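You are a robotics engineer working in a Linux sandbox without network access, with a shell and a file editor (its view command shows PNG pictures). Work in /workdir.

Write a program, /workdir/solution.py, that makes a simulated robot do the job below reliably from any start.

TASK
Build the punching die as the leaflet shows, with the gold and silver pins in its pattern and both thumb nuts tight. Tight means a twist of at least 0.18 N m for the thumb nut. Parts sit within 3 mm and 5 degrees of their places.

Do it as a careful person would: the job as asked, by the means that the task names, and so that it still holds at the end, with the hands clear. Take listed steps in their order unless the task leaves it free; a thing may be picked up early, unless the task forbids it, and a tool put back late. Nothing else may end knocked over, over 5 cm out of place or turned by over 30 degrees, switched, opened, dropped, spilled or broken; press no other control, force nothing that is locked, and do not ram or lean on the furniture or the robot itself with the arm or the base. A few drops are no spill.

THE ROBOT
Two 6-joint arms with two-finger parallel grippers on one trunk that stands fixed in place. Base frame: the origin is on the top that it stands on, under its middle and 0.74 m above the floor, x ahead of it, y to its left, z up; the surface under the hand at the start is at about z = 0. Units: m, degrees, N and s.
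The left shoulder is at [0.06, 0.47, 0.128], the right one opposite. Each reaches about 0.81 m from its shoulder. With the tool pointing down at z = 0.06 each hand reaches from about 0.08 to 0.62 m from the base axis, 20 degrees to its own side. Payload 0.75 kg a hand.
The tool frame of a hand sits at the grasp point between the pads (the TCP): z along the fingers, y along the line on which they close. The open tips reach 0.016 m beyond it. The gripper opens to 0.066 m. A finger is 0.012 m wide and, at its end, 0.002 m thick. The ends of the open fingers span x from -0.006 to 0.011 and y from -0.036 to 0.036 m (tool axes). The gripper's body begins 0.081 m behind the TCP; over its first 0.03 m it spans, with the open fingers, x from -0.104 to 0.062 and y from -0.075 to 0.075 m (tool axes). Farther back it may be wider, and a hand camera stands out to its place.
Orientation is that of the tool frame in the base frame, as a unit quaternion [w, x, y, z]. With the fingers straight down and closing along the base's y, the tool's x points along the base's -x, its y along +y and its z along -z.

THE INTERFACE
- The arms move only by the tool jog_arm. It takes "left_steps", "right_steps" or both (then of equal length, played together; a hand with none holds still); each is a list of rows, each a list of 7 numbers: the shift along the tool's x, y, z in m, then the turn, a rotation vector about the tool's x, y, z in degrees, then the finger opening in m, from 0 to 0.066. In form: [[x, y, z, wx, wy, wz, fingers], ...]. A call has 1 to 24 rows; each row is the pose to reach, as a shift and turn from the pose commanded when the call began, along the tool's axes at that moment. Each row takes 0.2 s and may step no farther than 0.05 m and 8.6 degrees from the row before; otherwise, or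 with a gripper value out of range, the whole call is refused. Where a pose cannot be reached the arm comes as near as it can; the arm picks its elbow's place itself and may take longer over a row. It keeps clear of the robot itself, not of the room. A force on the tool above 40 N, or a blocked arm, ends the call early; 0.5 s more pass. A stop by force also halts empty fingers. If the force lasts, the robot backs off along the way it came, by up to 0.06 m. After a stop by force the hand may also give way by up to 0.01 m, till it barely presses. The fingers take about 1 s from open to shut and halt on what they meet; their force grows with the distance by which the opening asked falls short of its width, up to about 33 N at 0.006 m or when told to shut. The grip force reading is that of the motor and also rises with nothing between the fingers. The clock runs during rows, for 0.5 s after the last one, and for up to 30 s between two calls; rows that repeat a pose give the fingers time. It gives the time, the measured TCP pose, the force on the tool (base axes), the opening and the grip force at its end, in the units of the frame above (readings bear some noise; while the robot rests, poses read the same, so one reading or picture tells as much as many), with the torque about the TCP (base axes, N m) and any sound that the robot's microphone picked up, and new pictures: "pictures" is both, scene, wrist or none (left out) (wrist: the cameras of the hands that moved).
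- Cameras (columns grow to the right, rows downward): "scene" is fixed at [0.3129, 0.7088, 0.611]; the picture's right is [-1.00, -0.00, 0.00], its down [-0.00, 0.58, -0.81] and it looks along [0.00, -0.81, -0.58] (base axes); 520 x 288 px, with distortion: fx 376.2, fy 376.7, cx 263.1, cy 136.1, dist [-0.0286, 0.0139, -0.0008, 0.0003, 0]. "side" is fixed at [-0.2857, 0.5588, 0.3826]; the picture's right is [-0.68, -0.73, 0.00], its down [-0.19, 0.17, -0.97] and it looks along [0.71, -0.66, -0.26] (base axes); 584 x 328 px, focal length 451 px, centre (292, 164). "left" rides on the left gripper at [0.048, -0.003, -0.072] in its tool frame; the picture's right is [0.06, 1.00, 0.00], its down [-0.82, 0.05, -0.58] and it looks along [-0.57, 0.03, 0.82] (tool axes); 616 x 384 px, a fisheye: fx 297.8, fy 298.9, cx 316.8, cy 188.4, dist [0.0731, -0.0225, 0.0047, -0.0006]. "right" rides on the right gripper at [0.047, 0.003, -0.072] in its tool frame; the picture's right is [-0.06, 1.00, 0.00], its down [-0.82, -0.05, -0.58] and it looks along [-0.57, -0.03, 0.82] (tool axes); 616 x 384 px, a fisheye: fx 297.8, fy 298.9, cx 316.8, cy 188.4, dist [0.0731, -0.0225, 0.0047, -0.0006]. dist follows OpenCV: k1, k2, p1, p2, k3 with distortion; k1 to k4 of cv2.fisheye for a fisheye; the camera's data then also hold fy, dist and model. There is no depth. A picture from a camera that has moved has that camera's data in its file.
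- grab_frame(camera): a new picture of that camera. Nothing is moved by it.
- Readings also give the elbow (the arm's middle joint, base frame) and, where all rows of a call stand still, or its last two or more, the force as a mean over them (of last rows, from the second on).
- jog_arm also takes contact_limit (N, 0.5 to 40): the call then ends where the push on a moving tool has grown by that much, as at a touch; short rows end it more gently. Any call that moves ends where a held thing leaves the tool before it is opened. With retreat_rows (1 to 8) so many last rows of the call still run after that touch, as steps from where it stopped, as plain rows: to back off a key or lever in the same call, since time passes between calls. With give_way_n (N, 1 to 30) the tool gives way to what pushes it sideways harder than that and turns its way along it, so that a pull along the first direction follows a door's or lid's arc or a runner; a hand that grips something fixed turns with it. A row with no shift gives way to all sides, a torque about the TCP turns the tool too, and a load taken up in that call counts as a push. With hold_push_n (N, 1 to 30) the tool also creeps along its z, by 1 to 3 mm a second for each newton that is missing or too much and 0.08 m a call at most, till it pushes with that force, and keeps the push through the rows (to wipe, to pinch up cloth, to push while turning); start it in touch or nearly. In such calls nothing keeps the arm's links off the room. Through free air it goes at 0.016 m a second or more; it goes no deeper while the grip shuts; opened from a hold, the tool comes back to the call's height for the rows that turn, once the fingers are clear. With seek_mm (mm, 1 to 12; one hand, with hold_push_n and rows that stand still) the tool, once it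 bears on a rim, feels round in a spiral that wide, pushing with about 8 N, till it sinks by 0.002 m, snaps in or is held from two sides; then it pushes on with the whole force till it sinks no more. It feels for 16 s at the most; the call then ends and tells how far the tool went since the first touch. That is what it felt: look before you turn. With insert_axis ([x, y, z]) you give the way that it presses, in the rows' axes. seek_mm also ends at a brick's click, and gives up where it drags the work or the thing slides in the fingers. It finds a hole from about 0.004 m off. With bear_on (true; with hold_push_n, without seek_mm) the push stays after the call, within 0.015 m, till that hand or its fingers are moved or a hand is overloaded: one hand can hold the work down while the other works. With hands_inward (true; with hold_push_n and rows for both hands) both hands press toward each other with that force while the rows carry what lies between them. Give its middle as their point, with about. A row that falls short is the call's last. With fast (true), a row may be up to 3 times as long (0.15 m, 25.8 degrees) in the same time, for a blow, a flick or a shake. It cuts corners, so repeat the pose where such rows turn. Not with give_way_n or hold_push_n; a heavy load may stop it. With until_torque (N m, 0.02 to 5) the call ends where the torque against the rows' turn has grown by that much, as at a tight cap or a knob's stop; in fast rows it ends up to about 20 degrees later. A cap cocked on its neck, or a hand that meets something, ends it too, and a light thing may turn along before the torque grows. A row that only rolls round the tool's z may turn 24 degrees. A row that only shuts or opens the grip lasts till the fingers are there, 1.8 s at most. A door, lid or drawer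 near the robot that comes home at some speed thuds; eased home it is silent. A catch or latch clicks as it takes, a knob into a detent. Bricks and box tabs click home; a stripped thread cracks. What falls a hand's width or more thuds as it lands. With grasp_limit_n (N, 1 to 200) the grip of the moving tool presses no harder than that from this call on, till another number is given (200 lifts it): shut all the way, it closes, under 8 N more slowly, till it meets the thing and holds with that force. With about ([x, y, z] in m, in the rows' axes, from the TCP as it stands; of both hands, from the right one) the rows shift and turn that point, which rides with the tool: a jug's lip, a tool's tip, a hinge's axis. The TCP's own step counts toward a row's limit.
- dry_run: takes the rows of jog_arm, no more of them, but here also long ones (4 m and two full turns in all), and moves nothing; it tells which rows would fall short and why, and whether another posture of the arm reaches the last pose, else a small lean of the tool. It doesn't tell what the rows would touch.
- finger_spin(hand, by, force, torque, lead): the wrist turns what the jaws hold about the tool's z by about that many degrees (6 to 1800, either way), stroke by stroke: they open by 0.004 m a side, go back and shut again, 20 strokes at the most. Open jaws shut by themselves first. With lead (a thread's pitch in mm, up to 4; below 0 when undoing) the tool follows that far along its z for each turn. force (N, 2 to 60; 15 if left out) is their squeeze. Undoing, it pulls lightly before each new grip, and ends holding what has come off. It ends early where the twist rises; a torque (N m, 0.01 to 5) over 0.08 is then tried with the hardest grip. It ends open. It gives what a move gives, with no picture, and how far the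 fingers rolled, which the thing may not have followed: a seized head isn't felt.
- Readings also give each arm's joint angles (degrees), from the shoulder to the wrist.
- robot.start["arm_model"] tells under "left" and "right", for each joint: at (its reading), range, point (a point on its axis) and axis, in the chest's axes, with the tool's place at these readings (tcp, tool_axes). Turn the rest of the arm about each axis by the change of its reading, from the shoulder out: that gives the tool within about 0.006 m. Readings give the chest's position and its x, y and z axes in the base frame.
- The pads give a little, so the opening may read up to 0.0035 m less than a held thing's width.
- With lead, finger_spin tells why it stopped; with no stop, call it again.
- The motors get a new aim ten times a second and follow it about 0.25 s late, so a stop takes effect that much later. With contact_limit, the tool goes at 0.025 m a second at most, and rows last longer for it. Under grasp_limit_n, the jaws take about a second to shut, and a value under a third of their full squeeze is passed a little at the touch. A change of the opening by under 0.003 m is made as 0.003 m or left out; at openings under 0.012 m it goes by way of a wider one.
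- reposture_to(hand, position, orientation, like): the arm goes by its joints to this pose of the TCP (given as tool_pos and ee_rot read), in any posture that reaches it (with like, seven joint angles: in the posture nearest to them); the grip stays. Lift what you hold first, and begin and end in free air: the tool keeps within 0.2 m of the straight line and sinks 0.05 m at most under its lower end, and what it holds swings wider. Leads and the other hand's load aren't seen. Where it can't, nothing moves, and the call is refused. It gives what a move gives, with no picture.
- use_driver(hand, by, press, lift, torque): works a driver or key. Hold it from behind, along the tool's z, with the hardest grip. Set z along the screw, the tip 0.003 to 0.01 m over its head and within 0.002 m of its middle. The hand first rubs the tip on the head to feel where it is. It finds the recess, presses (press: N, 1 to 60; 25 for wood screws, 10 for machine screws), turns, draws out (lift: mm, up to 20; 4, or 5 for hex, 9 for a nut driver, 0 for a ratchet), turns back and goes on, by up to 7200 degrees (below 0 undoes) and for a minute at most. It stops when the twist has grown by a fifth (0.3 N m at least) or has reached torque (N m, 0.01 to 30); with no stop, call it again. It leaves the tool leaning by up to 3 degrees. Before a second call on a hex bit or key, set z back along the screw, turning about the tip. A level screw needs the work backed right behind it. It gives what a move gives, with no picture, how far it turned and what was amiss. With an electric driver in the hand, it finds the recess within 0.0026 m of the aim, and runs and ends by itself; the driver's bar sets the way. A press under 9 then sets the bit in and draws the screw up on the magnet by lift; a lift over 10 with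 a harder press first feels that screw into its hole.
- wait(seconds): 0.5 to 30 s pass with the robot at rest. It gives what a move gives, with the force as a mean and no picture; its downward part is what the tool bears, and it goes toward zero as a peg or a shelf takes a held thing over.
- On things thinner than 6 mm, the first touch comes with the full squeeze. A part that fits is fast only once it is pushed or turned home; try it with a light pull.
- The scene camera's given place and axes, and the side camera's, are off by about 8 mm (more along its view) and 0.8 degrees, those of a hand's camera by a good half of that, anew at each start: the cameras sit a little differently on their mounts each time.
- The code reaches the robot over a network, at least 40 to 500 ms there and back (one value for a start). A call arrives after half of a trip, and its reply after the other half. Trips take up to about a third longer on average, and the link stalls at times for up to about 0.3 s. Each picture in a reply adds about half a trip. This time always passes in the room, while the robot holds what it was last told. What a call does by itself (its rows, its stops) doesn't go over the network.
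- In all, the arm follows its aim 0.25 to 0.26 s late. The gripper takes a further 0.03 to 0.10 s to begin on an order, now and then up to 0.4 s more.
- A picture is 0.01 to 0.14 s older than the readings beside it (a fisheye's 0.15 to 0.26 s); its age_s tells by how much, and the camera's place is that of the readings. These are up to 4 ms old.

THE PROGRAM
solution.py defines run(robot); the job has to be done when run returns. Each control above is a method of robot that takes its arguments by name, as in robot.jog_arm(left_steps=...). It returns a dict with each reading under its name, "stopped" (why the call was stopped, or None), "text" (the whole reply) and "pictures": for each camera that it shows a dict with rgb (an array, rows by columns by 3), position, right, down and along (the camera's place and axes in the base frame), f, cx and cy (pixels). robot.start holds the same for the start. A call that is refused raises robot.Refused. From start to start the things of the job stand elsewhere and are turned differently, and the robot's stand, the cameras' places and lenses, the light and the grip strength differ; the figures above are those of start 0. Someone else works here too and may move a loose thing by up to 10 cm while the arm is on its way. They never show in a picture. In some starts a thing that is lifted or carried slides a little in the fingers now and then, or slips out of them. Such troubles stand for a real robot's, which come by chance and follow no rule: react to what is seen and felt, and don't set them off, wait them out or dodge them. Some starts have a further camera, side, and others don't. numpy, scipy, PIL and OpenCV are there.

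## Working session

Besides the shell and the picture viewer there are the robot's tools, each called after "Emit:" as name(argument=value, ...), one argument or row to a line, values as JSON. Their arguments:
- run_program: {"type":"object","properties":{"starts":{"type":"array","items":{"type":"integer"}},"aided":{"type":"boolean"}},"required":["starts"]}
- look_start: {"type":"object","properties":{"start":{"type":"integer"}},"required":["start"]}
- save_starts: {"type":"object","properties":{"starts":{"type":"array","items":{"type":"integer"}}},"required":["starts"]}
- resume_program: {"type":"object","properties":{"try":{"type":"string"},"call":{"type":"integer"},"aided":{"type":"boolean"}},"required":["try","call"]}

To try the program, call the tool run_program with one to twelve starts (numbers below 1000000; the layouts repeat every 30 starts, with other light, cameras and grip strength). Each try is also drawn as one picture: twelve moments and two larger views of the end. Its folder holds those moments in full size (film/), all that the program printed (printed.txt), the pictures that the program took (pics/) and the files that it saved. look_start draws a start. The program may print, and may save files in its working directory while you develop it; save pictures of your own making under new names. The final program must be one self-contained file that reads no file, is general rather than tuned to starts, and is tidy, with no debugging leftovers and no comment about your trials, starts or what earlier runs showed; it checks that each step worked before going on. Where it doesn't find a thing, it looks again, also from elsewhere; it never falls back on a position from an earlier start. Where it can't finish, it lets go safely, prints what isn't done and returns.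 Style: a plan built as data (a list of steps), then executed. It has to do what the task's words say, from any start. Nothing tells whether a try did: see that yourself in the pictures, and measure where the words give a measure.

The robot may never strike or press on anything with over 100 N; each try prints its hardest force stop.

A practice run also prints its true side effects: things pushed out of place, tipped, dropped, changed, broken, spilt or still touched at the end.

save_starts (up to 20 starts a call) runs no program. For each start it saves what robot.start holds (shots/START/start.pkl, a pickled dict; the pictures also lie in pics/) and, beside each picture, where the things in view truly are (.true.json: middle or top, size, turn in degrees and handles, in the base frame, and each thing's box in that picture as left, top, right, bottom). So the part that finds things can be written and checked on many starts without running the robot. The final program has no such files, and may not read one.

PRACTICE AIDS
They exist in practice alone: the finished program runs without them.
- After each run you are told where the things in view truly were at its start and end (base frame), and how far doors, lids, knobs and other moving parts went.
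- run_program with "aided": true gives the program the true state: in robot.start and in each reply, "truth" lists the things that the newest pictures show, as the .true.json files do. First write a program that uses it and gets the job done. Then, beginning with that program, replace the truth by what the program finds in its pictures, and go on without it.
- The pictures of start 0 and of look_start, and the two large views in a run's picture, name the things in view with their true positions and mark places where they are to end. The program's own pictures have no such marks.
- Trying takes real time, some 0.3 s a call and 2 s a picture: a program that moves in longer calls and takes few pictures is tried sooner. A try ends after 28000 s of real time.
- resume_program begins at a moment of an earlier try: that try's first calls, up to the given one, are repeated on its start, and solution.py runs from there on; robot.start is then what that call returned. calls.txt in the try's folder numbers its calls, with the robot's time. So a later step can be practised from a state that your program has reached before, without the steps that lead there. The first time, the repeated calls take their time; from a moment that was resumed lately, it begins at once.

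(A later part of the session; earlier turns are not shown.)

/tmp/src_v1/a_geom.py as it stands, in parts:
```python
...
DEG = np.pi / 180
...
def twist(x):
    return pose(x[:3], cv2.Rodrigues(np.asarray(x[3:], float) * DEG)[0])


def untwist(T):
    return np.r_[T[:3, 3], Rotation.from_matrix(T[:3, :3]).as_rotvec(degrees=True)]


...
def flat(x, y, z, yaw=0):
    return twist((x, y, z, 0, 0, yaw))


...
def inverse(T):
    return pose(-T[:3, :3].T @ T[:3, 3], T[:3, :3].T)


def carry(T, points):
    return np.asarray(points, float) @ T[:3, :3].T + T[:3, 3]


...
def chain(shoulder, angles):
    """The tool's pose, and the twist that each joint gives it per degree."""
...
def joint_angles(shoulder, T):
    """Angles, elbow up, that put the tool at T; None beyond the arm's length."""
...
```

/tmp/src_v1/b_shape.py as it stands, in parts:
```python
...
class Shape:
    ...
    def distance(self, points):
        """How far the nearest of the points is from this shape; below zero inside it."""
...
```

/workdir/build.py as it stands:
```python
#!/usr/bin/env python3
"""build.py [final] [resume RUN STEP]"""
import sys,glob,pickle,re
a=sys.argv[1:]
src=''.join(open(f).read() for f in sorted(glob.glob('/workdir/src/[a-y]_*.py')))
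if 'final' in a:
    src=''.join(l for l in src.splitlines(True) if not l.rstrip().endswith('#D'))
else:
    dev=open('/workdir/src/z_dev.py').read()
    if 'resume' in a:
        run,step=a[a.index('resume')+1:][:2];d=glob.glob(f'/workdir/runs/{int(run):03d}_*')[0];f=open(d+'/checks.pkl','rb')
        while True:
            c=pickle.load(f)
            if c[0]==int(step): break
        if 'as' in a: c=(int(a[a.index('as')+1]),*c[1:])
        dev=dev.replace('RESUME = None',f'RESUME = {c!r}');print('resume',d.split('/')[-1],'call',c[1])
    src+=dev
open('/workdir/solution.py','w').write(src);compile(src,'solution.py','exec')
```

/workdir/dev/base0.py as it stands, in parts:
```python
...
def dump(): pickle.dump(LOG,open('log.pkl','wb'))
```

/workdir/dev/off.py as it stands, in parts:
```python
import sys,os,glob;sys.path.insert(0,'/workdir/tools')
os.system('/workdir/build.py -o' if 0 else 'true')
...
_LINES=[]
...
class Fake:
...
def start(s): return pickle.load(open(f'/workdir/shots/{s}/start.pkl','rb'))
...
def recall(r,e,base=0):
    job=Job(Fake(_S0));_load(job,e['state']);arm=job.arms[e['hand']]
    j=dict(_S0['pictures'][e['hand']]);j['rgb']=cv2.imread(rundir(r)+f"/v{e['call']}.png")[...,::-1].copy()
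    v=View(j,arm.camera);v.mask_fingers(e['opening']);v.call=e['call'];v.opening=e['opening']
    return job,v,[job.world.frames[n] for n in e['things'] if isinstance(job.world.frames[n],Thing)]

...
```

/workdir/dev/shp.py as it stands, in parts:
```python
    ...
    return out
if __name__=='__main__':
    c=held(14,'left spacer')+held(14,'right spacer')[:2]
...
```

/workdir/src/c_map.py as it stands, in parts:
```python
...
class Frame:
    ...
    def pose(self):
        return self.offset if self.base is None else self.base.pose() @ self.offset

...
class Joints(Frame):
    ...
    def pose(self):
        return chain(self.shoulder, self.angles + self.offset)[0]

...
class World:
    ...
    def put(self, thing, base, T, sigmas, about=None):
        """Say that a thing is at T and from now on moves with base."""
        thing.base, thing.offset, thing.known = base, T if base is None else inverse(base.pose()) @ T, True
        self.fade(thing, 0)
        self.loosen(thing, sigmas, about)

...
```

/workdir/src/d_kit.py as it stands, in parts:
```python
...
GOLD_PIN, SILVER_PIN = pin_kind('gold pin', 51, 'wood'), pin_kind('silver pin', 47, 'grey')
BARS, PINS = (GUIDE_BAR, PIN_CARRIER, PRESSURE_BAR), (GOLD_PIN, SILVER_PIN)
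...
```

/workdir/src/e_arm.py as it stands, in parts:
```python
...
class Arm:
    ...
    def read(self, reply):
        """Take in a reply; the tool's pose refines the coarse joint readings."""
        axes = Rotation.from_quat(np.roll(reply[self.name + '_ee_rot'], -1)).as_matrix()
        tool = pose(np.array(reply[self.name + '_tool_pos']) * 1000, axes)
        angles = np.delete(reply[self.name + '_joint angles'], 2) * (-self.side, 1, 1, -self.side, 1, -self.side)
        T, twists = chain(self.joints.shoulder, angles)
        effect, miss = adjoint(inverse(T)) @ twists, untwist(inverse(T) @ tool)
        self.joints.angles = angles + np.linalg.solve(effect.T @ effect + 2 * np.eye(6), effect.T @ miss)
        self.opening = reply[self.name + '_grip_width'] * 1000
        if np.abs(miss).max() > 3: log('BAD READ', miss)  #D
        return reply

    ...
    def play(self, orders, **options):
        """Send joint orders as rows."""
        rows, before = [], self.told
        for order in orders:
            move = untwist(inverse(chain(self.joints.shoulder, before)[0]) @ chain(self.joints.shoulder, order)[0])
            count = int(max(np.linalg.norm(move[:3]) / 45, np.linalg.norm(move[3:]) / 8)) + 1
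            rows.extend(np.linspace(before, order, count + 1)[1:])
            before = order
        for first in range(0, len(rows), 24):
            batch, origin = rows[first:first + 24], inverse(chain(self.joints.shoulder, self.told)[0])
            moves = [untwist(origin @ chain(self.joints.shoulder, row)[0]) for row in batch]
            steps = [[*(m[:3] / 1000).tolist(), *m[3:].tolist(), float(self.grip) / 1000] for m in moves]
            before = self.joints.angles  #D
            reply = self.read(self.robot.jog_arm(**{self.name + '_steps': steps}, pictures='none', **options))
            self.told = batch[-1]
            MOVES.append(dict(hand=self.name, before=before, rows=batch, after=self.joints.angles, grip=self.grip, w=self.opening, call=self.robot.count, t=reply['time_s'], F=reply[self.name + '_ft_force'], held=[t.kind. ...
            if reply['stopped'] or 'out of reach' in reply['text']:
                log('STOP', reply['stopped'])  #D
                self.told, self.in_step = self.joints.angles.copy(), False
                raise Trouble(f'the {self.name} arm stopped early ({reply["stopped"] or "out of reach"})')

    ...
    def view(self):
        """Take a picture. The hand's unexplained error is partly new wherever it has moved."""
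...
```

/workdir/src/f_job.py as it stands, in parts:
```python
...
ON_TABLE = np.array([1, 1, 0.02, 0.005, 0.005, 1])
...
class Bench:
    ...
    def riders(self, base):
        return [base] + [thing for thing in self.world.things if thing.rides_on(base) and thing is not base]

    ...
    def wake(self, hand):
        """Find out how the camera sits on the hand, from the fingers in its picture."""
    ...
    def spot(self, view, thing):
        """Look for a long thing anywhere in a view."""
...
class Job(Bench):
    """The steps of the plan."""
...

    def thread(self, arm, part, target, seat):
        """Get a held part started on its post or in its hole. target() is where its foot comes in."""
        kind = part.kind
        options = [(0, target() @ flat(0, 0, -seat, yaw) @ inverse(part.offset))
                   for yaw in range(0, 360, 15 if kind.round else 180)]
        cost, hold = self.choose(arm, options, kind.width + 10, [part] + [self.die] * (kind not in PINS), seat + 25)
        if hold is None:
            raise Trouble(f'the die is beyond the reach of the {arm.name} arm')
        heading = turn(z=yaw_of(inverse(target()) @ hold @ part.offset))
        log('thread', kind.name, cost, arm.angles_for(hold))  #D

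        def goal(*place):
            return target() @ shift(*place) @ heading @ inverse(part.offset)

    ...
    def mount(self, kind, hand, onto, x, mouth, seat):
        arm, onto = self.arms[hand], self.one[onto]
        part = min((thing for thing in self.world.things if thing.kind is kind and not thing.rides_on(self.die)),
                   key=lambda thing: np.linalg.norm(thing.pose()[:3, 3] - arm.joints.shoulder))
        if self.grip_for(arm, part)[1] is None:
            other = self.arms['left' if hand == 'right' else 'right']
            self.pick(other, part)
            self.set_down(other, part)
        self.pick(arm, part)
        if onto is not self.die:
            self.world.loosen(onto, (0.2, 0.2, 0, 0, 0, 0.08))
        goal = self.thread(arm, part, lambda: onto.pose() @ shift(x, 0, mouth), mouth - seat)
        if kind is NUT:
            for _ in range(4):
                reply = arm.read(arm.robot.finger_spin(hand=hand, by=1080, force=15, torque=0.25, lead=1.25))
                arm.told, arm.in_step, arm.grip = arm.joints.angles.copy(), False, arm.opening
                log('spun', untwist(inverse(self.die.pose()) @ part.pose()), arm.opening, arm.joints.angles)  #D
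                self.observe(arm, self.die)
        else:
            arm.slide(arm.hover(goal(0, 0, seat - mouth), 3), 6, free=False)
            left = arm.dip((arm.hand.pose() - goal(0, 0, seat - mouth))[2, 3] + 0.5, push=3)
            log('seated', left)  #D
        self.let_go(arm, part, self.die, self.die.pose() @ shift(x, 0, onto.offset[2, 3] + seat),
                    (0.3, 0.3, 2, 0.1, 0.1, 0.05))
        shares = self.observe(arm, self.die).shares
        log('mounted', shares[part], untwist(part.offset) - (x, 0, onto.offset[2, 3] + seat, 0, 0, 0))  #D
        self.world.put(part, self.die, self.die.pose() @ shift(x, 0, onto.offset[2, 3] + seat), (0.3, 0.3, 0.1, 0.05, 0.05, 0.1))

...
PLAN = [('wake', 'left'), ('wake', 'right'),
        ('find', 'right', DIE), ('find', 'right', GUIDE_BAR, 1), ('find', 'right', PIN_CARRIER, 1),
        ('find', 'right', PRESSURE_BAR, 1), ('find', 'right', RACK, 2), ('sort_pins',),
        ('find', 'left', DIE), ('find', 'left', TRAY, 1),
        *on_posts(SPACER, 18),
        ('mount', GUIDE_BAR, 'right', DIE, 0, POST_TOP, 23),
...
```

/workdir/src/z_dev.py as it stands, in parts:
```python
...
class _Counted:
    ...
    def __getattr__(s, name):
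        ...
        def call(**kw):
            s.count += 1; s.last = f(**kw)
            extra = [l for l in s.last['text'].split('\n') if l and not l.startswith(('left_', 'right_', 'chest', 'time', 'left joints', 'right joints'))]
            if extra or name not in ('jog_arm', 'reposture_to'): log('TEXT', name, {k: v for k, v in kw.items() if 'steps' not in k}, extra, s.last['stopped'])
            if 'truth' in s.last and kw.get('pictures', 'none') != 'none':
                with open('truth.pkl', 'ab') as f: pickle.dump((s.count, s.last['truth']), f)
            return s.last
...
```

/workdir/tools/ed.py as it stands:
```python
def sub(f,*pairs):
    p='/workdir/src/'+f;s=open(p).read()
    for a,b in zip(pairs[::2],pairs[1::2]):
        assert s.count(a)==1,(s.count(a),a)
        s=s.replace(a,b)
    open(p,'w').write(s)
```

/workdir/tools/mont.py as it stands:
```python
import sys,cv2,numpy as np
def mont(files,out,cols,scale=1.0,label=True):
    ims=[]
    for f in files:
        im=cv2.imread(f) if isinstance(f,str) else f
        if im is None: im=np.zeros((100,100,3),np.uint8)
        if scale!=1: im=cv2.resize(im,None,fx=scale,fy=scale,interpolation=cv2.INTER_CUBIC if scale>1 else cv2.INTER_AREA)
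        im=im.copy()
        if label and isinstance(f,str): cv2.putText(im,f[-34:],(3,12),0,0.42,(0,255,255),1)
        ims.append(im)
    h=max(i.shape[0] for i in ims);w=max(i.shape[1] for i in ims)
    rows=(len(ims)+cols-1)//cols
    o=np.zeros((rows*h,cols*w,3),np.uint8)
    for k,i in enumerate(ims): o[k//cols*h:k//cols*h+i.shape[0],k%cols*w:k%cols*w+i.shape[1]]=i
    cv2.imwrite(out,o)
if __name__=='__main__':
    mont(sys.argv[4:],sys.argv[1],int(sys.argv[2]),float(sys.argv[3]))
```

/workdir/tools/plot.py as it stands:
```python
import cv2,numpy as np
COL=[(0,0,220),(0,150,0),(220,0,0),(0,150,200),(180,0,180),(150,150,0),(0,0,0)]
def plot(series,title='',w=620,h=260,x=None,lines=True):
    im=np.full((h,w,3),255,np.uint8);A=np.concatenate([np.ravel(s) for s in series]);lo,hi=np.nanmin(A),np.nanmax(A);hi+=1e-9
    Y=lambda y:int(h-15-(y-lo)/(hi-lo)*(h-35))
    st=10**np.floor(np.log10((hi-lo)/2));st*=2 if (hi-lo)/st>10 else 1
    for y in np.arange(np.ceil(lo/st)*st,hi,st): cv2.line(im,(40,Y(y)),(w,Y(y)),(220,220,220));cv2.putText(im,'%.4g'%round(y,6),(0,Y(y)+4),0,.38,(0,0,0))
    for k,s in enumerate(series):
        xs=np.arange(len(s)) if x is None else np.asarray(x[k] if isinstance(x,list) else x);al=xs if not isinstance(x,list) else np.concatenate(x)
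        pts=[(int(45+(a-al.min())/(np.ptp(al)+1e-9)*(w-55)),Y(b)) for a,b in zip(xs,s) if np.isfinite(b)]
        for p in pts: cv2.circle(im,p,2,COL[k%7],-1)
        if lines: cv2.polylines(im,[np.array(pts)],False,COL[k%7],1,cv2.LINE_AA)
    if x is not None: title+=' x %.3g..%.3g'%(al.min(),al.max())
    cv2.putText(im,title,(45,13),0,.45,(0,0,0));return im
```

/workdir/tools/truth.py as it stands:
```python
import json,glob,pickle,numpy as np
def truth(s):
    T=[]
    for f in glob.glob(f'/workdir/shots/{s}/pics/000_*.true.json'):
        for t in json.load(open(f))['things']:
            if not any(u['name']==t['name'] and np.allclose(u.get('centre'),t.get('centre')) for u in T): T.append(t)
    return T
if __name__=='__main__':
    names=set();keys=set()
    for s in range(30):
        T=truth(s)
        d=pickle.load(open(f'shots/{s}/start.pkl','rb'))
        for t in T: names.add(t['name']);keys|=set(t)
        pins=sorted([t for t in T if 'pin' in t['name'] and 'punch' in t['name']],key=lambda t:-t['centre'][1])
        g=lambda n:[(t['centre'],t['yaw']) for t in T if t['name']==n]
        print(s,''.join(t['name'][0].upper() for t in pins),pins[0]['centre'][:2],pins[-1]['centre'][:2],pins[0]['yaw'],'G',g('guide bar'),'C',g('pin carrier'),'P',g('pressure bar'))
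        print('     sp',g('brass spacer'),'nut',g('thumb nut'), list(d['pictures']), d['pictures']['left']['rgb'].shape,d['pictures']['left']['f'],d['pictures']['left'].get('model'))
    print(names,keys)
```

Emit:
run_program(
  starts=[1,2,3,4],
  aided=true,
)

```text
start 1: the program ran to its end; ended at 0 s after 0 calls; force stops 0; side effects: none; picture: runs/017_start1/film.png
truly, at the start (base frame, m): guide bar middle [0.341, -0.289, 0.019], turned -26.0 degrees; pin carrier middle [0.293, -0.386, 0.016], turned -26.0 degrees; pressure bar middle [0.317, -0.338, 0.016], turned -26.0 degrees; long punch pin middle [0.399, 0.08, 0.032], turned -84.0 degrees; short punch pin middle [0.396, 0.116, 0.03], turned -84.0 degrees; long punch pin middle [0.403, 0.045, 0.032], turned -84.0 degrees; short punch pin middle [0.407, 0.009, 0.03], turned -84.0 degrees; short punch pin middle [0.418, -0.099, 0.03], turned -84.0 degrees; long punch pin middle [0.41, -0.027, 0.032], turned -84.0 degrees; short punch pin middle [0.421, -0.134, 0.03], turned -84.0 degrees; long punch pin middle [0.414, -0.063, 0.032], turned -84.0 degrees; brass spacer middle [0.265, 0.296, 0.021], turned -114.0 degrees; urethane buffer middle [0.32, 0.272, 0.02], turned -114.0 degrees; brass spacer middle [0.241, 0.242, 0.021], turned -114.0 degrees; urethane buffer middle [0.295, 0.217, 0.02], turned -114.0 degrees; thumb nut middle [0.375, 0.247, 0.017], turned 66.0 degrees
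truly, at the end (base frame, m): guide bar middle [0.341, -0.289, 0.019], turned -26.0 degrees; pin carrier middle [0.293, -0.386, 0.016], turned -26.0 degrees; pressure bar middle [0.317, -0.338, 0.016], turned -26.0 degrees; long punch pin middle [0.399, 0.08, 0.032], turned -84.0 degrees; short punch pin middle [0.396, 0.116, 0.03], turned -84.0 degrees; long punch pin middle [0.403, 0.045, 0.032], turned -84.0 degrees; short punch pin middle [0.407, 0.009, 0.03], turned -84.0 degrees; short punch pin middle [0.418, -0.099, 0.03], turned -84.0 degrees; long punch pin middle [0.41, -0.027, 0.032], turned -84.0 degrees; short punch pin middle [0.421, -0.134, 0.03], turned -84.0 degrees; long punch pin middle [0.414, -0.063, 0.032], turned -84.0 degrees; brass spacer middle [0.265, 0.296, 0.021], turned -114.0 degrees; urethane buffer middle [0.32, 0.272, 0.02], turned -114.0 degrees; brass spacer middle [0.241, 0.242, 0.021], turned -114.0 degrees; urethane buffer middle [0.295, 0.217, 0.02], turned -114.0 degrees; thumb nut middle [0.375, 0.247, 0.017], turned 66.0 degrees
failed at 0 wake left UnboundLocalError("cannot access local variable 'f' where it is not associated with a value")

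start 2: the program ran to its end; ended at 0 s after 0 calls; force stops 0; side effects: none; picture: runs/017_start2/film.png
truly, at the start (base frame, m): guide bar middle [0.304, -0.231, 0.019], turned -5.0 degrees; pin carrier middle [0.295, -0.339, 0.016], turned -5.0 degrees; pressure bar middle [0.3, -0.286, 0.016], turned -5.0 degrees; long punch pin middle [0.442, 0.075, 0.032], turned -105.0 degrees; short punch pin middle [0.452, 0.109, 0.03], turned -105.0 degrees; long punch pin middle [0.433, 0.04, 0.032], turned -105.0 degrees; short punch pin middle [0.424, 0.005, 0.03], turned -105.0 degrees; short punch pin middle [0.396, -0.099, 0.03], turned -105.0 degrees; long punch pin middle [0.415, -0.03, 0.032], turned -105.0 degrees; short punch pin middle [0.387, -0.134, 0.03], turned -105.0 degrees; long punch pin middle [0.406, -0.065, 0.032], turned -105.0 degrees; brass spacer middle [0.193, 0.288, 0.021], turned -114.0 degrees; urethane buffer middle [0.248, 0.264, 0.02], turned -114.0 degrees; brass spacer middle [0.169, 0.233, 0.021], turned -114.0 degrees; urethane buffer middle [0.224, 0.209, 0.02], turned -114.0 degrees; thumb nut middle [0.303, 0.24, 0.017], turned 66.0 degrees
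truly, at the end (base frame, m): guide bar middle [0.304, -0.231, 0.019], turned -5.0 degrees; pin carrier middle [0.295, -0.339, 0.016], turned -5.0 degrees; pressure bar middle [0.3, -0.286, 0.016], turned -5.0 degrees; long punch pin middle [0.442, 0.075, 0.032], turned -105.0 degrees; short punch pin middle [0.452, 0.109, 0.03], turned -105.0 degrees; long punch pin middle [0.433, 0.04, 0.032], turned -105.0 degrees; short punch pin middle [0.424, 0.005, 0.03], turned -105.0 degrees; short punch pin middle [0.396, -0.099, 0.03], turned -105.0 degrees; long punch pin middle [0.415, -0.03, 0.032], turned -105.0 degrees; short punch pin middle [0.387, -0.134, 0.03], turned -105.0 degrees; long punch pin middle [0.406, -0.065, 0.032], turned -105.0 degrees; brass spacer middle [0.193, 0.288, 0.021], turned -114.0 degrees; urethane buffer middle [0.248, 0.264, 0.02], turned -114.0 degrees; brass spacer middle [0.169, 0.233, 0.021], turned -114.0 degrees; urethane buffer middle [0.224, 0.209, 0.02], turned -114.0 degrees; thumb nut middle [0.303, 0.24, 0.017], turned 66.0 degrees
failed at 0 wake left UnboundLocalError("cannot access local variable 'f' where it is not associated with a value")

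start 3: the program ran to its end; ended at 0 s after 0 calls; force stops 0; side effects: none; picture: runs/017_start3/film.png
truly, at the start (base frame, m): guide bar middle [0.367, -0.282, 0.019], turned -15.0 degrees; pin carrier middle [0.339, -0.387, 0.016], turned -15.0 degrees; pressure bar middle [0.353, -0.335, 0.016], turned -15.0 degrees; long punch pin middle [0.453, 0.035, 0.032], turned -99.0 degrees; short punch pin middle [0.458, 0.071, 0.03], turned -99.0 degrees; long punch pin middle [0.447, 0.0, 0.032], turned -99.0 degrees; short punch pin middle [0.441, -0.036, 0.03], turned -99.0 degrees; short punch pin middle [0.424, -0.143, 0.03], turned -99.0 degrees; long punch pin middle [0.436, -0.071, 0.032], turned -99.0 degrees; short punch pin middle [0.419, -0.178, 0.03], turned -99.0 degrees; long punch pin middle [0.43, -0.107, 0.032], turned -99.0 degrees; brass spacer middle [0.254, 0.239, 0.021], turned -93.0 degrees; urethane buffer middle [0.314, 0.236, 0.02], turned -93.0 degrees; brass spacer middle [0.251, 0.179, 0.021], turned -93.0 degrees; urethane buffer middle [0.311, 0.176, 0.02], turned -93.0 degrees; thumb nut middle [0.374, 0.233, 0.017], turned 87.0 degrees
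truly, at the end (base frame, m): guide bar middle [0.367, -0.282, 0.019], turned -15.0 degrees; pin carrier middle [0.339, -0.387, 0.016], turned -15.0 degrees; pressure bar middle [0.353, -0.335, 0.016], turned -15.0 degrees; long punch pin middle [0.453, 0.035, 0.032], turned -99.0 degrees; short punch pin middle [0.458, 0.071, 0.03], turned -99.0 degrees; long punch pin middle [0.447, 0.0, 0.032], turned -99.0 degrees; short punch pin middle [0.441, -0.036, 0.03], turned -99.0 degrees; short punch pin middle [0.424, -0.143, 0.03], turned -99.0 degrees; long punch pin middle [0.436, -0.071, 0.032], turned -99.0 degrees; short punch pin middle [0.419, -0.178, 0.03], turned -99.0 degrees; long punch pin middle [0.43, -0.107, 0.032], turned -99.0 degrees; brass spacer middle [0.254, 0.239, 0.021], turned -93.0 degrees; urethane buffer middle [0.314, 0.236, 0.02], turned -93.0 degrees; brass spacer middle [0.251, 0.179, 0.021], turned -93.0 degrees; urethane buffer middle [0.311, 0.176, 0.02], turned -93.0 degrees; thumb nut middle [0.374, 0.233, 0.017], turned 87.0 degrees
failed at 0 wake left UnboundLocalError("cannot access local variable 'f' where it is not associated with a value")

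start 4: the program ran to its end; ended at 0 s after 0 calls; force stops 0; side effects: none; picture: runs/017_start4/film.png
truly, at the start (base frame, m): guide bar middle [0.342, -0.237, 0.019], turned -4.0 degrees; pin carrier middle [0.334, -0.345, 0.016], turned -4.0 degrees; pressure bar middle [0.338, -0.292, 0.016], turned -4.0 degrees; long punch pin middle [0.381, 0.054, 0.032], turned -81.0 degrees; short punch pin middle [0.375, 0.09, 0.03], turned -81.0 degrees; long punch pin middle [0.386, 0.019, 0.032], turned -81.0 degrees; short punch pin middle [0.392, -0.017, 0.03], turned -81.0 degrees; short punch pin middle [0.408, -0.124, 0.03], turned -81.0 degrees; long punch pin middle [0.397, -0.053, 0.032], turned -81.0 degrees; short punch pin middle [0.414, -0.159, 0.03], turned -81.0 degrees; long punch pin middle [0.403, -0.088, 0.032], turned -81.0 degrees; brass spacer middle [0.367, 0.225, 0.021], turned -74.0 degrees; urethane buffer middle [0.425, 0.242, 0.02], turned -74.0 degrees; brass spacer middle [0.383, 0.168, 0.021], turned -74.0 degrees; urethane buffer middle [0.441, 0.184, 0.02], turned -74.0 degrees; thumb nut middle [0.483, 0.258, 0.017], turned 106.0 degrees
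truly, at the end (base frame, m): guide bar middle [0.342, -0.237, 0.019], turned -4.0 degrees; pin carrier middle [0.334, -0.345, 0.016], turned -4.0 degrees; pressure bar middle [0.338, -0.292, 0.016], turned -4.0 degrees; long punch pin middle [0.381, 0.054, 0.032], turned -81.0 degrees; short punch pin middle [0.375, 0.09, 0.03], turned -81.0 degrees; long punch pin middle [0.386, 0.019, 0.032], turned -81.0 degrees; short punch pin middle [0.392, -0.017, 0.03], turned -81.0 degrees; short punch pin middle [0.408, -0.124, 0.03], turned -81.0 degrees; long punch pin middle [0.397, -0.053, 0.032], turned -81.0 degrees; short punch pin middle [0.414, -0.159, 0.03], turned -81.0 degrees; long punch pin middle [0.403, -0.088, 0.032], turned -81.0 degrees; brass spacer middle [0.367, 0.225, 0.021], turned -74.0 degrees; urethane buffer middle [0.425, 0.242, 0.02], turned -74.0 degrees; brass spacer middle [0.383, 0.168, 0.021], turned -74.0 degrees; urethane buffer middle [0.441, 0.184, 0.02], turned -74.0 degrees; thumb nut middle [0.483, 0.258, 0.017], turned 106.0 degrees
failed at 0 wake left UnboundLocalError("cannot access local variable 'f' where it is not associated with a value")
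```

```bash
cd /workdir; for d in runs/017*; do grep STEP $d/log.txt | sed -n '1p;$p' | cut -c1-120; done
```

```text
[0] STEP 0 wake left t 0.0 real 0.0 02:53:41
[0] STEP 0 wake left t 0.0 real 0.0 02:53:41
[0] STEP 0 wake left t 0.0 real 0.0 02:53:42
[0] STEP 0 wake left t 0.0 real 0.0 02:53:42
[0] STEP 0 wake left t 0.0 real 0.0 02:53:39
[0] STEP 0 wake left t 0.0 real 0.0 02:53:39
[0] STEP 0 wake left t 0.0 real 0.0 02:53:43
[0] STEP 0 wake left t 0.0 real 0.0 02:53:43
```

```bash
cd /workdir && sed -i "s/with open('truth.pkl', 'ab') as f: pickle.dump((s.count, s.last\['truth'\]), f)/with open('truth.pkl', 'ab') as g: pickle.dump((s.count, s.last['truth']), g)/" src/z_dev.py && cat > dev/layouts.py <<'E'
exec(open('/workdir/dev/off.py').read())
out={}
for n in range(30):
    s=start(n);job=Job(Fake(s));T=truth(n);L={}
    best=None
    for h in ('right','left'):
        a=job.arms[h];a.get_in_step=lambda:0;job.wake(h)
        if job.spot(a.view(),job.die): best=job.die.pose();break
    L['die']=best
    g=lambda nm:[t for t in T if t['name']==nm]
    for k in BARS: t=g(k.name)[0];L[k.name]=flat(t['centre'][0]*1000,t['centre'][1]*1000,12,t['yaw'])
    P=np.array(sorted([t['centre'] for t in T if 'punch' in t['name']],key=lambda c:-c[1]))*1000;d=P[0]-P[-1]
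    L['rack']=flat(*P.mean(0)[:2],0,np.arctan2(d[1],d[0])/DEG)
    b=np.mean([t['centre'] for t in g('urethane buffer')],0)*1000;d=b-np.mean([t['centre'] for t in g('brass spacer')],0)*1000
    L['tray']=flat(*b[:2],0,np.arctan2(d[1],d[0])/DEG);out[n]=L
    print(n,None if best is None else untwist(best)[[0,1,5]].round(0),end='; ')
pickle.dump(out,open('/workdir/dev/layouts.pkl','wb'))
E
python3 dev/layouts.py
```

```text
0 [302. -21.  87.]; 1 None; 2 [301. -29.  90.]; 3 [293. -24.  95.]; 4 [302. -29.  91.]; 5 None; 6 [307. -30.  88.]; 7 [311. -35.  88.]; 8 [306. -33.  89.]; 9 [291. -21.  91.]; 10 [296. -26.  89.]; 11 [288. -22.  92.]; 12 None; 13 [288. -16.  92.]; 14 [294. -20.  89.]; 15 [294. -25.  93.]; 16 [295. -27.  93.]; 17 None; 18 [293. -23.  90.]; 19 [284. -20.  94.]; 20 [303. -28.  92.]; 21 [301. -30.  92.]; 22 [279. -20.  95.]; 23 [283. -15.  91.]; 24 [296. -28.  90.]; 25 [298. -22.  91.]; 26 [297. -25.  90.]; 27 [297. -18.  86.]; 28 [289. -20.  88.]; 29 [298. -34.  93.]; 
```

```bash
cd /workdir && cat > dev/dry.py <<'E'
"""kinematic dry run without vision: code paths, reach, clearance"""
exec(open('/workdir/dev/off.py').read())
LAY=pickle.load(open('/workdir/dev/layouts.pkl','rb'))
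class Refused(Exception): pass
class Kin:
    Refused=Refused
    def __init__(s,n):
        s.start=start(n);s.count=0;j=Job(Fake(s.start));s.q={h:a.joints.angles.copy() for h,a in j.arms.items()};s.sh={h:a.joints.shoulder for h,a in j.arms.items()}
        s.cmd={h:chain(s.sh[h],s.q[h])[0] for h in s.q};s.leads=j.arms['left'].leads.copy();s.w={h:66 for h in s.q};s.t=0;s.pics=0;s.path=[]
    def go(s,h,T):
        a=joint_angles(s.sh[h],T);s.cmd[h]=T
        if a is None: return False
        s.q[h]=np.clip(s.q[h],a-s.leads[1],a-s.leads[0]);s.path.append((h,s.q[h],s.w[h],s.count));return True
    def reply(s,text=''):
        s.count+=1;s.t+=.8;r=dict(stopped=None,text=text,time_s=s.t,pictures=s.start['pictures'])
        for h,side in(('left',1),('right',-1)):
            T=chain(s.sh[h],s.q[h])[0];r[h+'_tool_pos']=T[:3,3]/1000;r[h+'_ee_rot']=np.roll(Rotation.from_matrix(T[:3,:3]).as_quat(),1)
            r[h+'_joint angles']=np.insert(s.q[h]*(-side,1,1,-side,1,-side),2,0);r[h+'_grip_width']=s.w[h]/1000;r[h+'_ft_force']=[0,0,0];r[h+'_moment']=[0,0,0]
        return r
    def reposture_to(s,hand,position,orientation,**k):
        s.go(hand,pose(np.array(position)*1000,Rotation.from_quat(np.roll(orientation,-1)).as_matrix()));return s.reply()
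    def finger_spin(s,hand,**k): s.w[hand]=35;return s.reply('the twist rose')
    def wait(s,**k): return s.reply()
    def jog_arm(s,left_steps=None,right_steps=None,pictures='none',**k):
        s.pics+=pictures!='none'
        for h,rows in(('left',left_steps),('right',right_steps)):
            if rows is None: continue
            assert 1<=len(rows)<=24;o=s.cmd[h];prev=np.eye(4)
            for r in rows:
                M=twist(np.r_[np.array(r[:3])*1000,r[3:6]]);d=untwist(inverse(prev)@M);prev=M;s.t+=.2
                assert np.linalg.norm(d[:3])<=50 and np.linalg.norm(d[3:])<=8.6 and 0<=r[6]<=.066,(d,r)
                if not s.go(h,o@M): return s.reply('out of reach')
                if r[6]>0: s.w[h]=r[6]*1000
                else:
                    a=s.job.arms[h];p=carry(chain(s.sh[h],s.q[h])[0],[(3,0,12)])
                    t=min([t for t in s.job.world.things if t.kind.tips],key=lambda t:t.kind.shape.distance(carry(inverse(t.pose()),p)));s.w[h]=t.kind.width-1
        return s.reply()
def dry(n,verbose=False):
    r=Kin(n);job=r.job=Job(r);rng=np.random.default_rng(n);L=dict(LAY[n]);L['die']=flat(298+rng.normal()*8,-24+rng.normal()*8,0,90+rng.normal()*3);_LINES.clear()
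    job.world.fit=lambda v,th:np.full(len(th),.9)
    def spot(view,thing):
        job.world.put(thing,None,L[thing.kind.name],ON_TABLE)
        for m in job.riders(thing): m.known=True
        return True
    job.spot=spot
    def sort_pins():
        for i in(0,3,6,7): job.riders(job.rack)[1+i].kind=SILVER_PIN
    job.sort_pins=sort_pins
    try:
        for k,step in enumerate(PLAN): getattr(job,step[0])(*step[1:])
        res='ok'
    except Trouble as e: res=f'FAIL {k} {step[:3]} {e}'
    return res,r,job
if __name__=='__main__':
    for n in map(int,sys.argv[1:]) if sys.argv[1:] else range(30):
        res,r,job=dry(n)
        cs=[(float(l.split('[')[0].split()[-1]),l.split('[')[0]) for l in _LINES if l.startswith(('pick','thread'))]
        print(n,res,r.count,r.pics,round(r.t),[c[1][:24] for c in sorted(cs)[-2:]])
E
time python3 dev/dry.py 2>&1 | tail -32
```

```text
0 ok 475 158 868 ['thread gold pin 23.08252', 'thread silver pin 23.144']
1 ok 478 158 865 ['thread gold pin 20.69904', 'thread silver pin 20.797']
2 ok 477 159 866 ['thread gold pin 20.72277', 'thread silver pin 22.990']
3 ok 473 157 857 ['thread gold pin 23.04284', 'thread silver pin 23.077']
4 ok 475 158 865 ['thread gold pin 20.89335', 'thread silver pin 23.127']
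5 ok 477 158 877 ['thread gold pin 20.76237', 'thread silver pin 23.059']
6 ok 474 159 859 ['thread gold pin 20.92062', 'thread silver pin 23.129']
7 ok 475 157 870 ['thread gold pin 22.95060', 'thread silver pin 23.006']
8 ok 474 158 870 ['thread gold pin 20.84962', 'thread silver pin 22.957']
9 ok 471 158 847 ['thread silver pin 18.195', 'thread silver pin 20.683']
10 ok 474 158 858 ['thread gold pin 20.76346', 'thread silver pin 22.988']
11 ok 473 158 857 ['thread gold pin 20.78894', 'thread silver pin 20.908']
12 ok 473 157 855 ['thread gold pin 20.82403', 'thread silver pin 23.133']
13 ok 474 157 861 ['thread gold pin 23.12987', 'thread silver pin 23.155']
14 ok 471 157 855 ['thread gold pin 20.75597', 'thread gold pin 20.79360']
15 ok 476 158 878 ['thread gold pin 23.11580', 'thread silver pin 23.179']
16 ok 471 157 855 ['thread gold pin 20.86905', 'thread silver pin 23.211']
17 ok 474 157 857 ['thread gold pin 20.68479', 'thread silver pin 20.689']
18 ok 475 158 864 ['thread gold pin 20.89260', 'thread silver pin 23.164']
19 ok 472 158 854 ['thread gold pin 20.78037', 'thread silver pin 23.096']
20 ok 474 158 859 ['thread gold pin 20.89542', 'thread silver pin 23.212']
21 ok 475 158 859 ['thread silver pin 23.011', 'thread gold pin 23.07189']
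22 ok 473 157 862 ['thread gold pin 20.83007', 'thread silver pin 22.936']
23 ok 471 157 846 ['thread gold pin 20.70886', 'thread silver pin 20.760']
24 ok 473 159 853 ['thread gold pin 20.73843', 'thread gold pin 20.75065']
25 ok 474 158 859 ['thread gold pin 20.74692', 'thread silver pin 22.972']
26 ok 476 158 872 ['thread silver pin 23.108', 'thread gold pin 23.15520']
27 ok 472 157 856 ['thread gold pin 20.81379', 'thread silver pin 23.118']
28 ok 474 157 858 ['thread gold pin 23.00129', 'thread silver pin 23.054']
29 ok 475 159 858 ['thread gold pin 20.74404', 'thread silver pin 23.052']
real	2m58.807s
user	2m58.277s
sys	0m0.688s
```

```bash
cd /workdir && python3 - <<'E'
import sys;sys.path.insert(0,'/workdir/tools')
from ed import sub
sub('f_job.py',"def thread(self, arm, part, target, seat):","def thread(self, arm, part, onto, target, seat):",
"[part] + [self.die] * (kind not in PINS), seat + 25)","(part, onto), seat + 25)",
"self.thread(arm, part, lambda","self.thread(arm, part, onto, lambda")
E
python3 dev/dry.py 3 26; ./build.py
```

```text
3 ok 473 157 857 ['pick gold pin 10.1378790', 'pick silver pin 19.66902']
26 ok 476 158 872 ['pick silver pin 10.21473', 'pick gold pin 10.2802400']
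```

Emit:
run_program(
  starts=[1,2,3,4,5,6],
  aided=true,
)

```text
start 1: the program ran to its end; ended at 42 s after 22 calls; force stops 0; side effects: none; picture: runs/018_start1/film.png
truly, at the start (base frame, m): guide bar middle [0.341, -0.289, 0.019], turned -26.0 degrees; pin carrier middle [0.293, -0.386, 0.016], turned -26.0 degrees; pressure bar middle [0.317, -0.338, 0.016], turned -26.0 degrees; long punch pin middle [0.399, 0.08, 0.032], turned -84.0 degrees; short punch pin middle [0.396, 0.116, 0.03], turned -84.0 degrees; long punch pin middle [0.403, 0.045, 0.032], turned -84.0 degrees; short punch pin middle [0.407, 0.009, 0.03], turned -84.0 degrees; short punch pin middle [0.418, -0.099, 0.03], turned -84.0 degrees; long punch pin middle [0.41, -0.027, 0.032], turned -84.0 degrees; short punch pin middle [0.421, -0.134, 0.03], turned -84.0 degrees; long punch pin middle [0.414, -0.063, 0.032], turned -84.0 degrees; brass spacer middle [0.265, 0.296, 0.021], turned -114.0 degrees; urethane buffer middle [0.32, 0.272, 0.02], turned -114.0 degrees; brass spacer middle [0.241, 0.242, 0.021], turned -114.0 degrees; urethane buffer middle [0.295, 0.217, 0.02], turned -114.0 degrees; thumb nut middle [0.375, 0.247, 0.017], turned 66.0 degrees
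truly, at the end (base frame, m): guide bar middle [0.341, -0.289, 0.019], turned -26.0 degrees; pin carrier middle [0.293, -0.386, 0.016], turned -26.0 degrees; pressure bar middle [0.317, -0.338, 0.016], turned -26.0 degrees; long punch pin middle [0.399, 0.08, 0.032], turned -84.0 degrees; short punch pin middle [0.396, 0.116, 0.03], turned -84.0 degrees; long punch pin middle [0.403, 0.045, 0.032], turned -84.0 degrees; short punch pin middle [0.407, 0.009, 0.03], turned -84.0 degrees; short punch pin middle [0.418, -0.099, 0.03], turned -84.0 degrees; long punch pin middle [0.41, -0.027, 0.032], turned -84.0 degrees; short punch pin middle [0.421, -0.134, 0.03], turned -84.0 degrees; long punch pin middle [0.414, -0.063, 0.032], turned -84.0 degrees; brass spacer middle [0.265, 0.296, 0.021], turned -114.0 degrees; urethane buffer middle [0.32, 0.272, 0.02], turned -114.0 degrees; brass spacer middle [0.241, 0.242, 0.021], turned -114.0 degrees; urethane buffer middle [0.295, 0.217, 0.02], turned -114.0 degrees; thumb nut middle [0.375, 0.247, 0.017], turned 66.0 degrees
failed at 7 sort_pins Trouble('some pins are out of sight')

start 2: the program ran to its end; ended at 42 s after 20 calls; force stops 0; side effects: none; picture: runs/018_start2/film.png
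truly, at the start (base frame, m): guide bar middle [0.304, -0.231, 0.019], turned -5.0 degrees; pin carrier middle [0.295, -0.339, 0.016], turned -5.0 degrees; pressure bar middle [0.3, -0.286, 0.016], turned -5.0 degrees; long punch pin middle [0.442, 0.075, 0.032], turned -105.0 degrees; short punch pin middle [0.452, 0.109, 0.03], turned -105.0 degrees; long punch pin middle [0.433, 0.04, 0.032], turned -105.0 degrees; short punch pin middle [0.424, 0.005, 0.03], turned -105.0 degrees; short punch pin middle [0.396, -0.099, 0.03], turned -105.0 degrees; long punch pin middle [0.415, -0.03, 0.032], turned -105.0 degrees; short punch pin middle [0.387, -0.134, 0.03], turned -105.0 degrees; long punch pin middle [0.406, -0.065, 0.032], turned -105.0 degrees; brass spacer middle [0.193, 0.288, 0.021], turned -114.0 degrees; urethane buffer middle [0.248, 0.264, 0.02], turned -114.0 degrees; brass spacer middle [0.169, 0.233, 0.021], turned -114.0 degrees; urethane buffer middle [0.224, 0.209, 0.02], turned -114.0 degrees; thumb nut middle [0.303, 0.24, 0.017], turned 66.0 degrees
truly, at the end (base frame, m): guide bar middle [0.304, -0.231, 0.019], turned -5.0 degrees; pin carrier middle [0.295, -0.339, 0.016], turned -5.0 degrees; pressure bar middle [0.3, -0.286, 0.016], turned -5.0 degrees; long punch pin middle [0.442, 0.075, 0.032], turned -105.0 degrees; short punch pin middle [0.452, 0.109, 0.03], turned -105.0 degrees; long punch pin middle [0.433, 0.04, 0.032], turned -105.0 degrees; short punch pin middle [0.424, 0.005, 0.03], turned -105.0 degrees; short punch pin middle [0.396, -0.099, 0.03], turned -105.0 degrees; long punch pin middle [0.415, -0.03, 0.032], turned -105.0 degrees; short punch pin middle [0.387, -0.134, 0.03], turned -105.0 degrees; long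 punch pin middle [0.406, -0.065, 0.032], turned -105.0 degrees; brass spacer middle [0.193, 0.288, 0.021], turned -114.0 degrees; urethane buffer middle [0.248, 0.264, 0.02], turned -114.0 degrees; brass spacer middle [0.169, 0.233, 0.021], turned -114.0 degrees; urethane buffer middle [0.224, 0.209, 0.02], turned -114.0 degrees; thumb nut middle [0.303, 0.24, 0.017], turned 66.0 degrees
failed at 7 sort_pins Trouble('some pins are out of sight')

start 3: the program ran to its end; ended at 934 s after 561 calls; force stops 0; side effects: die cover is still touched; die cover does not stay where it was left; picture: runs/018_start3/film.png
truly, at the start (base frame, m): guide bar middle [0.367, -0.282, 0.019], turned -15.0 degrees; pin carrier middle [0.339, -0.387, 0.016], turned -15.0 degrees; pressure bar middle [0.353, -0.335, 0.016], turned -15.0 degrees; long punch pin middle [0.453, 0.035, 0.032], turned -99.0 degrees; short punch pin middle [0.458, 0.071, 0.03], turned -99.0 degrees; long punch pin middle [0.447, 0.0, 0.032], turned -99.0 degrees; short punch pin middle [0.441, -0.036, 0.03], turned -99.0 degrees; short punch pin middle [0.424, -0.143, 0.03], turned -99.0 degrees; long punch pin middle [0.436, -0.071, 0.032], turned -99.0 degrees; short punch pin middle [0.419, -0.178, 0.03], turned -99.0 degrees; long punch pin middle [0.43, -0.107, 0.032], turned -99.0 degrees; brass spacer middle [0.254, 0.239, 0.021], turned -93.0 degrees; urethane buffer middle [0.314, 0.236, 0.02], turned -93.0 degrees; brass spacer middle [0.251, 0.179, 0.021], turned -93.0 degrees; urethane buffer middle [0.311, 0.176, 0.02], turned -93.0 degrees; thumb nut middle [0.374, 0.233, 0.017], turned 87.0 degrees
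truly, at the end (base frame, m): guide bar middle [0.298, -0.025, 0.03], turned 90.0 degrees; pin carrier middle [0.297, -0.025, 0.061], turned 90.0 degrees; pressure bar middle [0.297, -0.027, 0.097], turned 90.0 degrees; long punch pin middle [0.297, 0.064, 0.05], turned -105.0 degrees; short punch pin middle [0.297, 0.038, 0.052], turned -135.0 degrees; long punch pin middle [0.297, 0.013, 0.05], turned -105.0 degrees; short punch pin middle [0.297, -0.013, 0.052], turned -116.0 degrees; short punch pin middle [0.297, -0.038, 0.052], turned -64.0 degrees; long punch pin middle [0.297, -0.063, 0.05], turned -75.0 degrees; short punch pin middle [0.297, -0.088, 0.052], turned -75.0 degrees; long punch pin middle [0.297, -0.114, 0.05], turned -90.0 degrees; urethane buffer middle [0.297, 0.097, 0.047], turned -104.0 degrees; brass spacer middle [0.297, -0.147, 0.021], turned -122.0 degrees; urethane buffer middle [0.297, -0.147, 0.047], turned -149.0 degrees; thumb nut middle [0.373, 0.233, 0.017], turned 87.0 degrees; thumb nut middle [0.371, 0.174, 0.017], turned 87.0 degrees
failed at 24 mount pressure bar right Trouble('the pressure bar does not go in')

start 4: the program ran to its end; ended at 1465 s after 636 calls; force stops 0; side effects: none; picture: runs/018_start4/film.png
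truly, at the start (base frame, m): guide bar middle [0.342, -0.237, 0.019], turned -4.0 degrees; pin carrier middle [0.334, -0.345, 0.016], turned -4.0 degrees; pressure bar middle [0.338, -0.292, 0.016], turned -4.0 degrees; long punch pin middle [0.381, 0.054, 0.032], turned -81.0 degrees; short punch pin middle [0.375, 0.09, 0.03], turned -81.0 degrees; long punch pin middle [0.386, 0.019, 0.032], turned -81.0 degrees; short punch pin middle [0.392, -0.017, 0.03], turned -81.0 degrees; short punch pin middle [0.408, -0.124, 0.03], turned -81.0 degrees; long punch pin middle [0.397, -0.053, 0.032], turned -81.0 degrees; short punch pin middle [0.414, -0.159, 0.03], turned -81.0 degrees; long punch pin middle [0.403, -0.088, 0.032], turned -81.0 degrees; brass spacer middle [0.367, 0.225, 0.021], turned -74.0 degrees; urethane buffer middle [0.425, 0.242, 0.02], turned -74.0 degrees; brass spacer middle [0.383, 0.168, 0.021], turned -74.0 degrees; urethane buffer middle [0.441, 0.184, 0.02], turned -74.0 degrees; thumb nut middle [0.483, 0.258, 0.017], turned 106.0 degrees
truly, at the end (base frame, m): guide bar middle [0.299, -0.024, 0.03], turned 91.0 degrees; pin carrier middle [0.299, -0.024, 0.061], turned 91.0 degrees; pressure bar middle [0.298, -0.025, 0.081], turned 91.0 degrees; long punch pin middle [0.297, 0.064, 0.049], turned -89.0 degrees; short punch pin middle [0.298, 0.039, 0.051], turned -89.0 degrees; long punch pin middle [0.298, 0.014, 0.049], turned -93.0 degrees; short punch pin middle [0.298, -0.011, 0.051], turned -89.0 degrees; short punch pin middle [0.298, -0.037, 0.051], turned -71.0 degrees; long punch pin middle [0.299, -0.062, 0.049], turned -74.0 degrees; short punch pin middle [0.299, -0.087, 0.051], turned -56.0 degrees; long punch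 pin middle [0.3, -0.113, 0.049], turned -74.0 degrees; brass spacer middle [0.297, 0.098, 0.02], turned -92.0 degrees; urethane buffer middle [0.297, 0.098, 0.047], turned -97.0 degrees; urethane buffer middle [0.3, -0.147, 0.047], turned -135.0 degrees; thumb nut middle [0.297, 0.097, 0.095], turned 148.0 degrees; thumb nut middle [0.299, -0.147, 0.089], turned -11.0 degrees
all steps done 636 1464.8

start 5: the program ran to its end; ended at 62 s after 28 calls; force stops 0; side effects: none; picture: runs/018_start5/film.png
truly, at the start (base frame, m): guide bar middle [0.296, -0.259, 0.019], turned -22.0 degrees; pin carrier middle [0.256, -0.36, 0.016], turned -22.0 degrees; pressure bar middle [0.275, -0.31, 0.016], turned -22.0 degrees; long punch pin middle [0.421, 0.059, 0.032], turned -73.0 degrees; short punch pin middle [0.411, 0.093, 0.03], turned -73.0 degrees; long punch pin middle [0.432, 0.024, 0.032], turned -73.0 degrees; short punch pin middle [0.442, -0.01, 0.03], turned -73.0 degrees; short punch pin middle [0.473, -0.113, 0.03], turned -73.0 degrees; long punch pin middle [0.452, -0.045, 0.032], turned -73.0 degrees; short punch pin middle [0.484, -0.148, 0.03], turned -73.0 degrees; long punch pin middle [0.463, -0.079, 0.032], turned -73.0 degrees; brass spacer middle [0.392, 0.264, 0.021], turned -110.0 degrees; urethane buffer middle [0.449, 0.243, 0.02], turned -110.0 degrees; brass spacer middle [0.372, 0.208, 0.021], turned -110.0 degrees; urethane buffer middle [0.428, 0.187, 0.02], turned -110.0 degrees; thumb nut middle [0.505, 0.223, 0.017], turned 70.0 degrees
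truly, at the end (base frame, m): guide bar middle [0.296, -0.259, 0.019], turned -22.0 degrees; pin carrier middle [0.256, -0.36, 0.016], turned -22.0 degrees; pressure bar middle [0.275, -0.31, 0.016], turned -22.0 degrees; long punch pin middle [0.421, 0.059, 0.032], turned -73.0 degrees; short punch pin middle [0.411, 0.093, 0.03], turned -73.0 degrees; long punch pin middle [0.432, 0.024, 0.032], turned -73.0 degrees; short punch pin middle [0.442, -0.01, 0.03], turned -73.0 degrees; short punch pin middle [0.473, -0.113, 0.03], turned -73.0 degrees; long punch pin middle [0.452, -0.045, 0.032], turned -73.0 degrees; short punch pin middle [0.484, -0.148, 0.03], turned -73.0 degrees; long punch pin middle [0.463, -0.079, 0.032], turned -73.0 degrees; brass spacer middle [0.392, 0.264, 0.021], turned -110.0 degrees; urethane buffer middle [0.449, 0.243, 0.02], turned -110.0 degrees; brass spacer middle [0.372, 0.208, 0.021], turned -110.0 degrees; urethane buffer middle [0.428, 0.187, 0.02], turned -110.0 degrees; thumb nut middle [0.505, 0.223, 0.017], turned 70.0 degrees
failed at 5 find right pressure bar Trouble('the pressure bar is nowhere to be seen')

start 6: the program ran to its end; ended at 153 s after 75 calls; force stops 0; side effects: none; picture: runs/018_start6/film.png
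truly, at the start (base frame, m): guide bar middle [0.325, -0.217, 0.019], turned 7.0 degrees; pin carrier middle [0.337, -0.324, 0.016], turned 7.0 degrees; pressure bar middle [0.331, -0.271, 0.016], turned 7.0 degrees; long punch pin middle [0.418, 0.07, 0.032], turned -92.0 degrees; short punch pin middle [0.419, 0.106, 0.03], turned -92.0 degrees; long punch pin middle [0.417, 0.034, 0.032], turned -92.0 degrees; short punch pin middle [0.416, -0.002, 0.03], turned -92.0 degrees; short punch pin middle [0.413, -0.109, 0.03], turned -92.0 degrees; long punch pin middle [0.415, -0.038, 0.032], turned -92.0 degrees; short punch pin middle [0.412, -0.145, 0.03], turned -92.0 degrees; long punch pin middle [0.414, -0.074, 0.032], turned -92.0 degrees; brass spacer middle [0.374, 0.293, 0.021], turned -119.0 degrees; urethane buffer middle [0.427, 0.264, 0.02], turned -119.0 degrees; brass spacer middle [0.345, 0.24, 0.021], turned -119.0 degrees; urethane buffer middle [0.398, 0.211, 0.02], turned -119.0 degrees; thumb nut middle [0.479, 0.235, 0.017], turned 61.0 degrees
truly, at the end (base frame, m): guide bar middle [0.325, -0.217, 0.019], turned 7.0 degrees; pin carrier middle [0.337, -0.324, 0.016], turned 7.0 degrees; pressure bar middle [0.331, -0.271, 0.016], turned 7.0 degrees; long punch pin middle [0.418, 0.07, 0.032], turned -92.0 degrees; short punch pin middle [0.419, 0.106, 0.03], turned -92.0 degrees; long punch pin middle [0.417, 0.034, 0.032], turned -92.0 degrees; short punch pin middle [0.416, -0.002, 0.03], turned -92.0 degrees; short punch pin middle [0.413, -0.109, 0.03], turned -92.0 degrees; long punch pin middle [0.415, -0.038, 0.032], turned -92.0 degrees; short punch pin middle [0.412, -0.145, 0.03], turned -92.0 degrees; long punch pin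 middle [0.414, -0.074, 0.032], turned -92.0 degrees; brass spacer middle [0.297, 0.098, 0.021], turned -140.0 degrees; urethane buffer middle [0.427, 0.264, 0.02], turned -119.0 degrees; brass spacer middle [0.208, 0.004, 0.003], turned -146.0 degrees; urethane buffer middle [0.398, 0.211, 0.02], turned -119.0 degrees; thumb nut middle [0.479, 0.235, 0.017], turned 61.0 degrees
failed at 11 mount spacer right Trouble('a place is beyond the reach of the right arm')
```

```bash
cd /workdir; for d in runs/018*; do grep STEP $d/log.txt | sed -n '$p' | cut -c1-120; done
```

```text
[20] STEP 7 sort_pins t 38.5 real 34.88 02:59:09
[18] STEP 7 sort_pins t 37.3 real 32.28 02:59:33
[506] STEP 24 mount pressure bar right die 0 92 75 t 844.8 real 795.47 03:11:53
[634] STEP 27 stand_clear t 1458.8 real 1399.34 03:22:16
[20] STEP 5 find right pressure bar 1 t 43.5 real 37.22 02:59:16
[50] STEP 11 mount spacer right die -121.9 92 18 t 101.6 real 89.8 03:00:08
```

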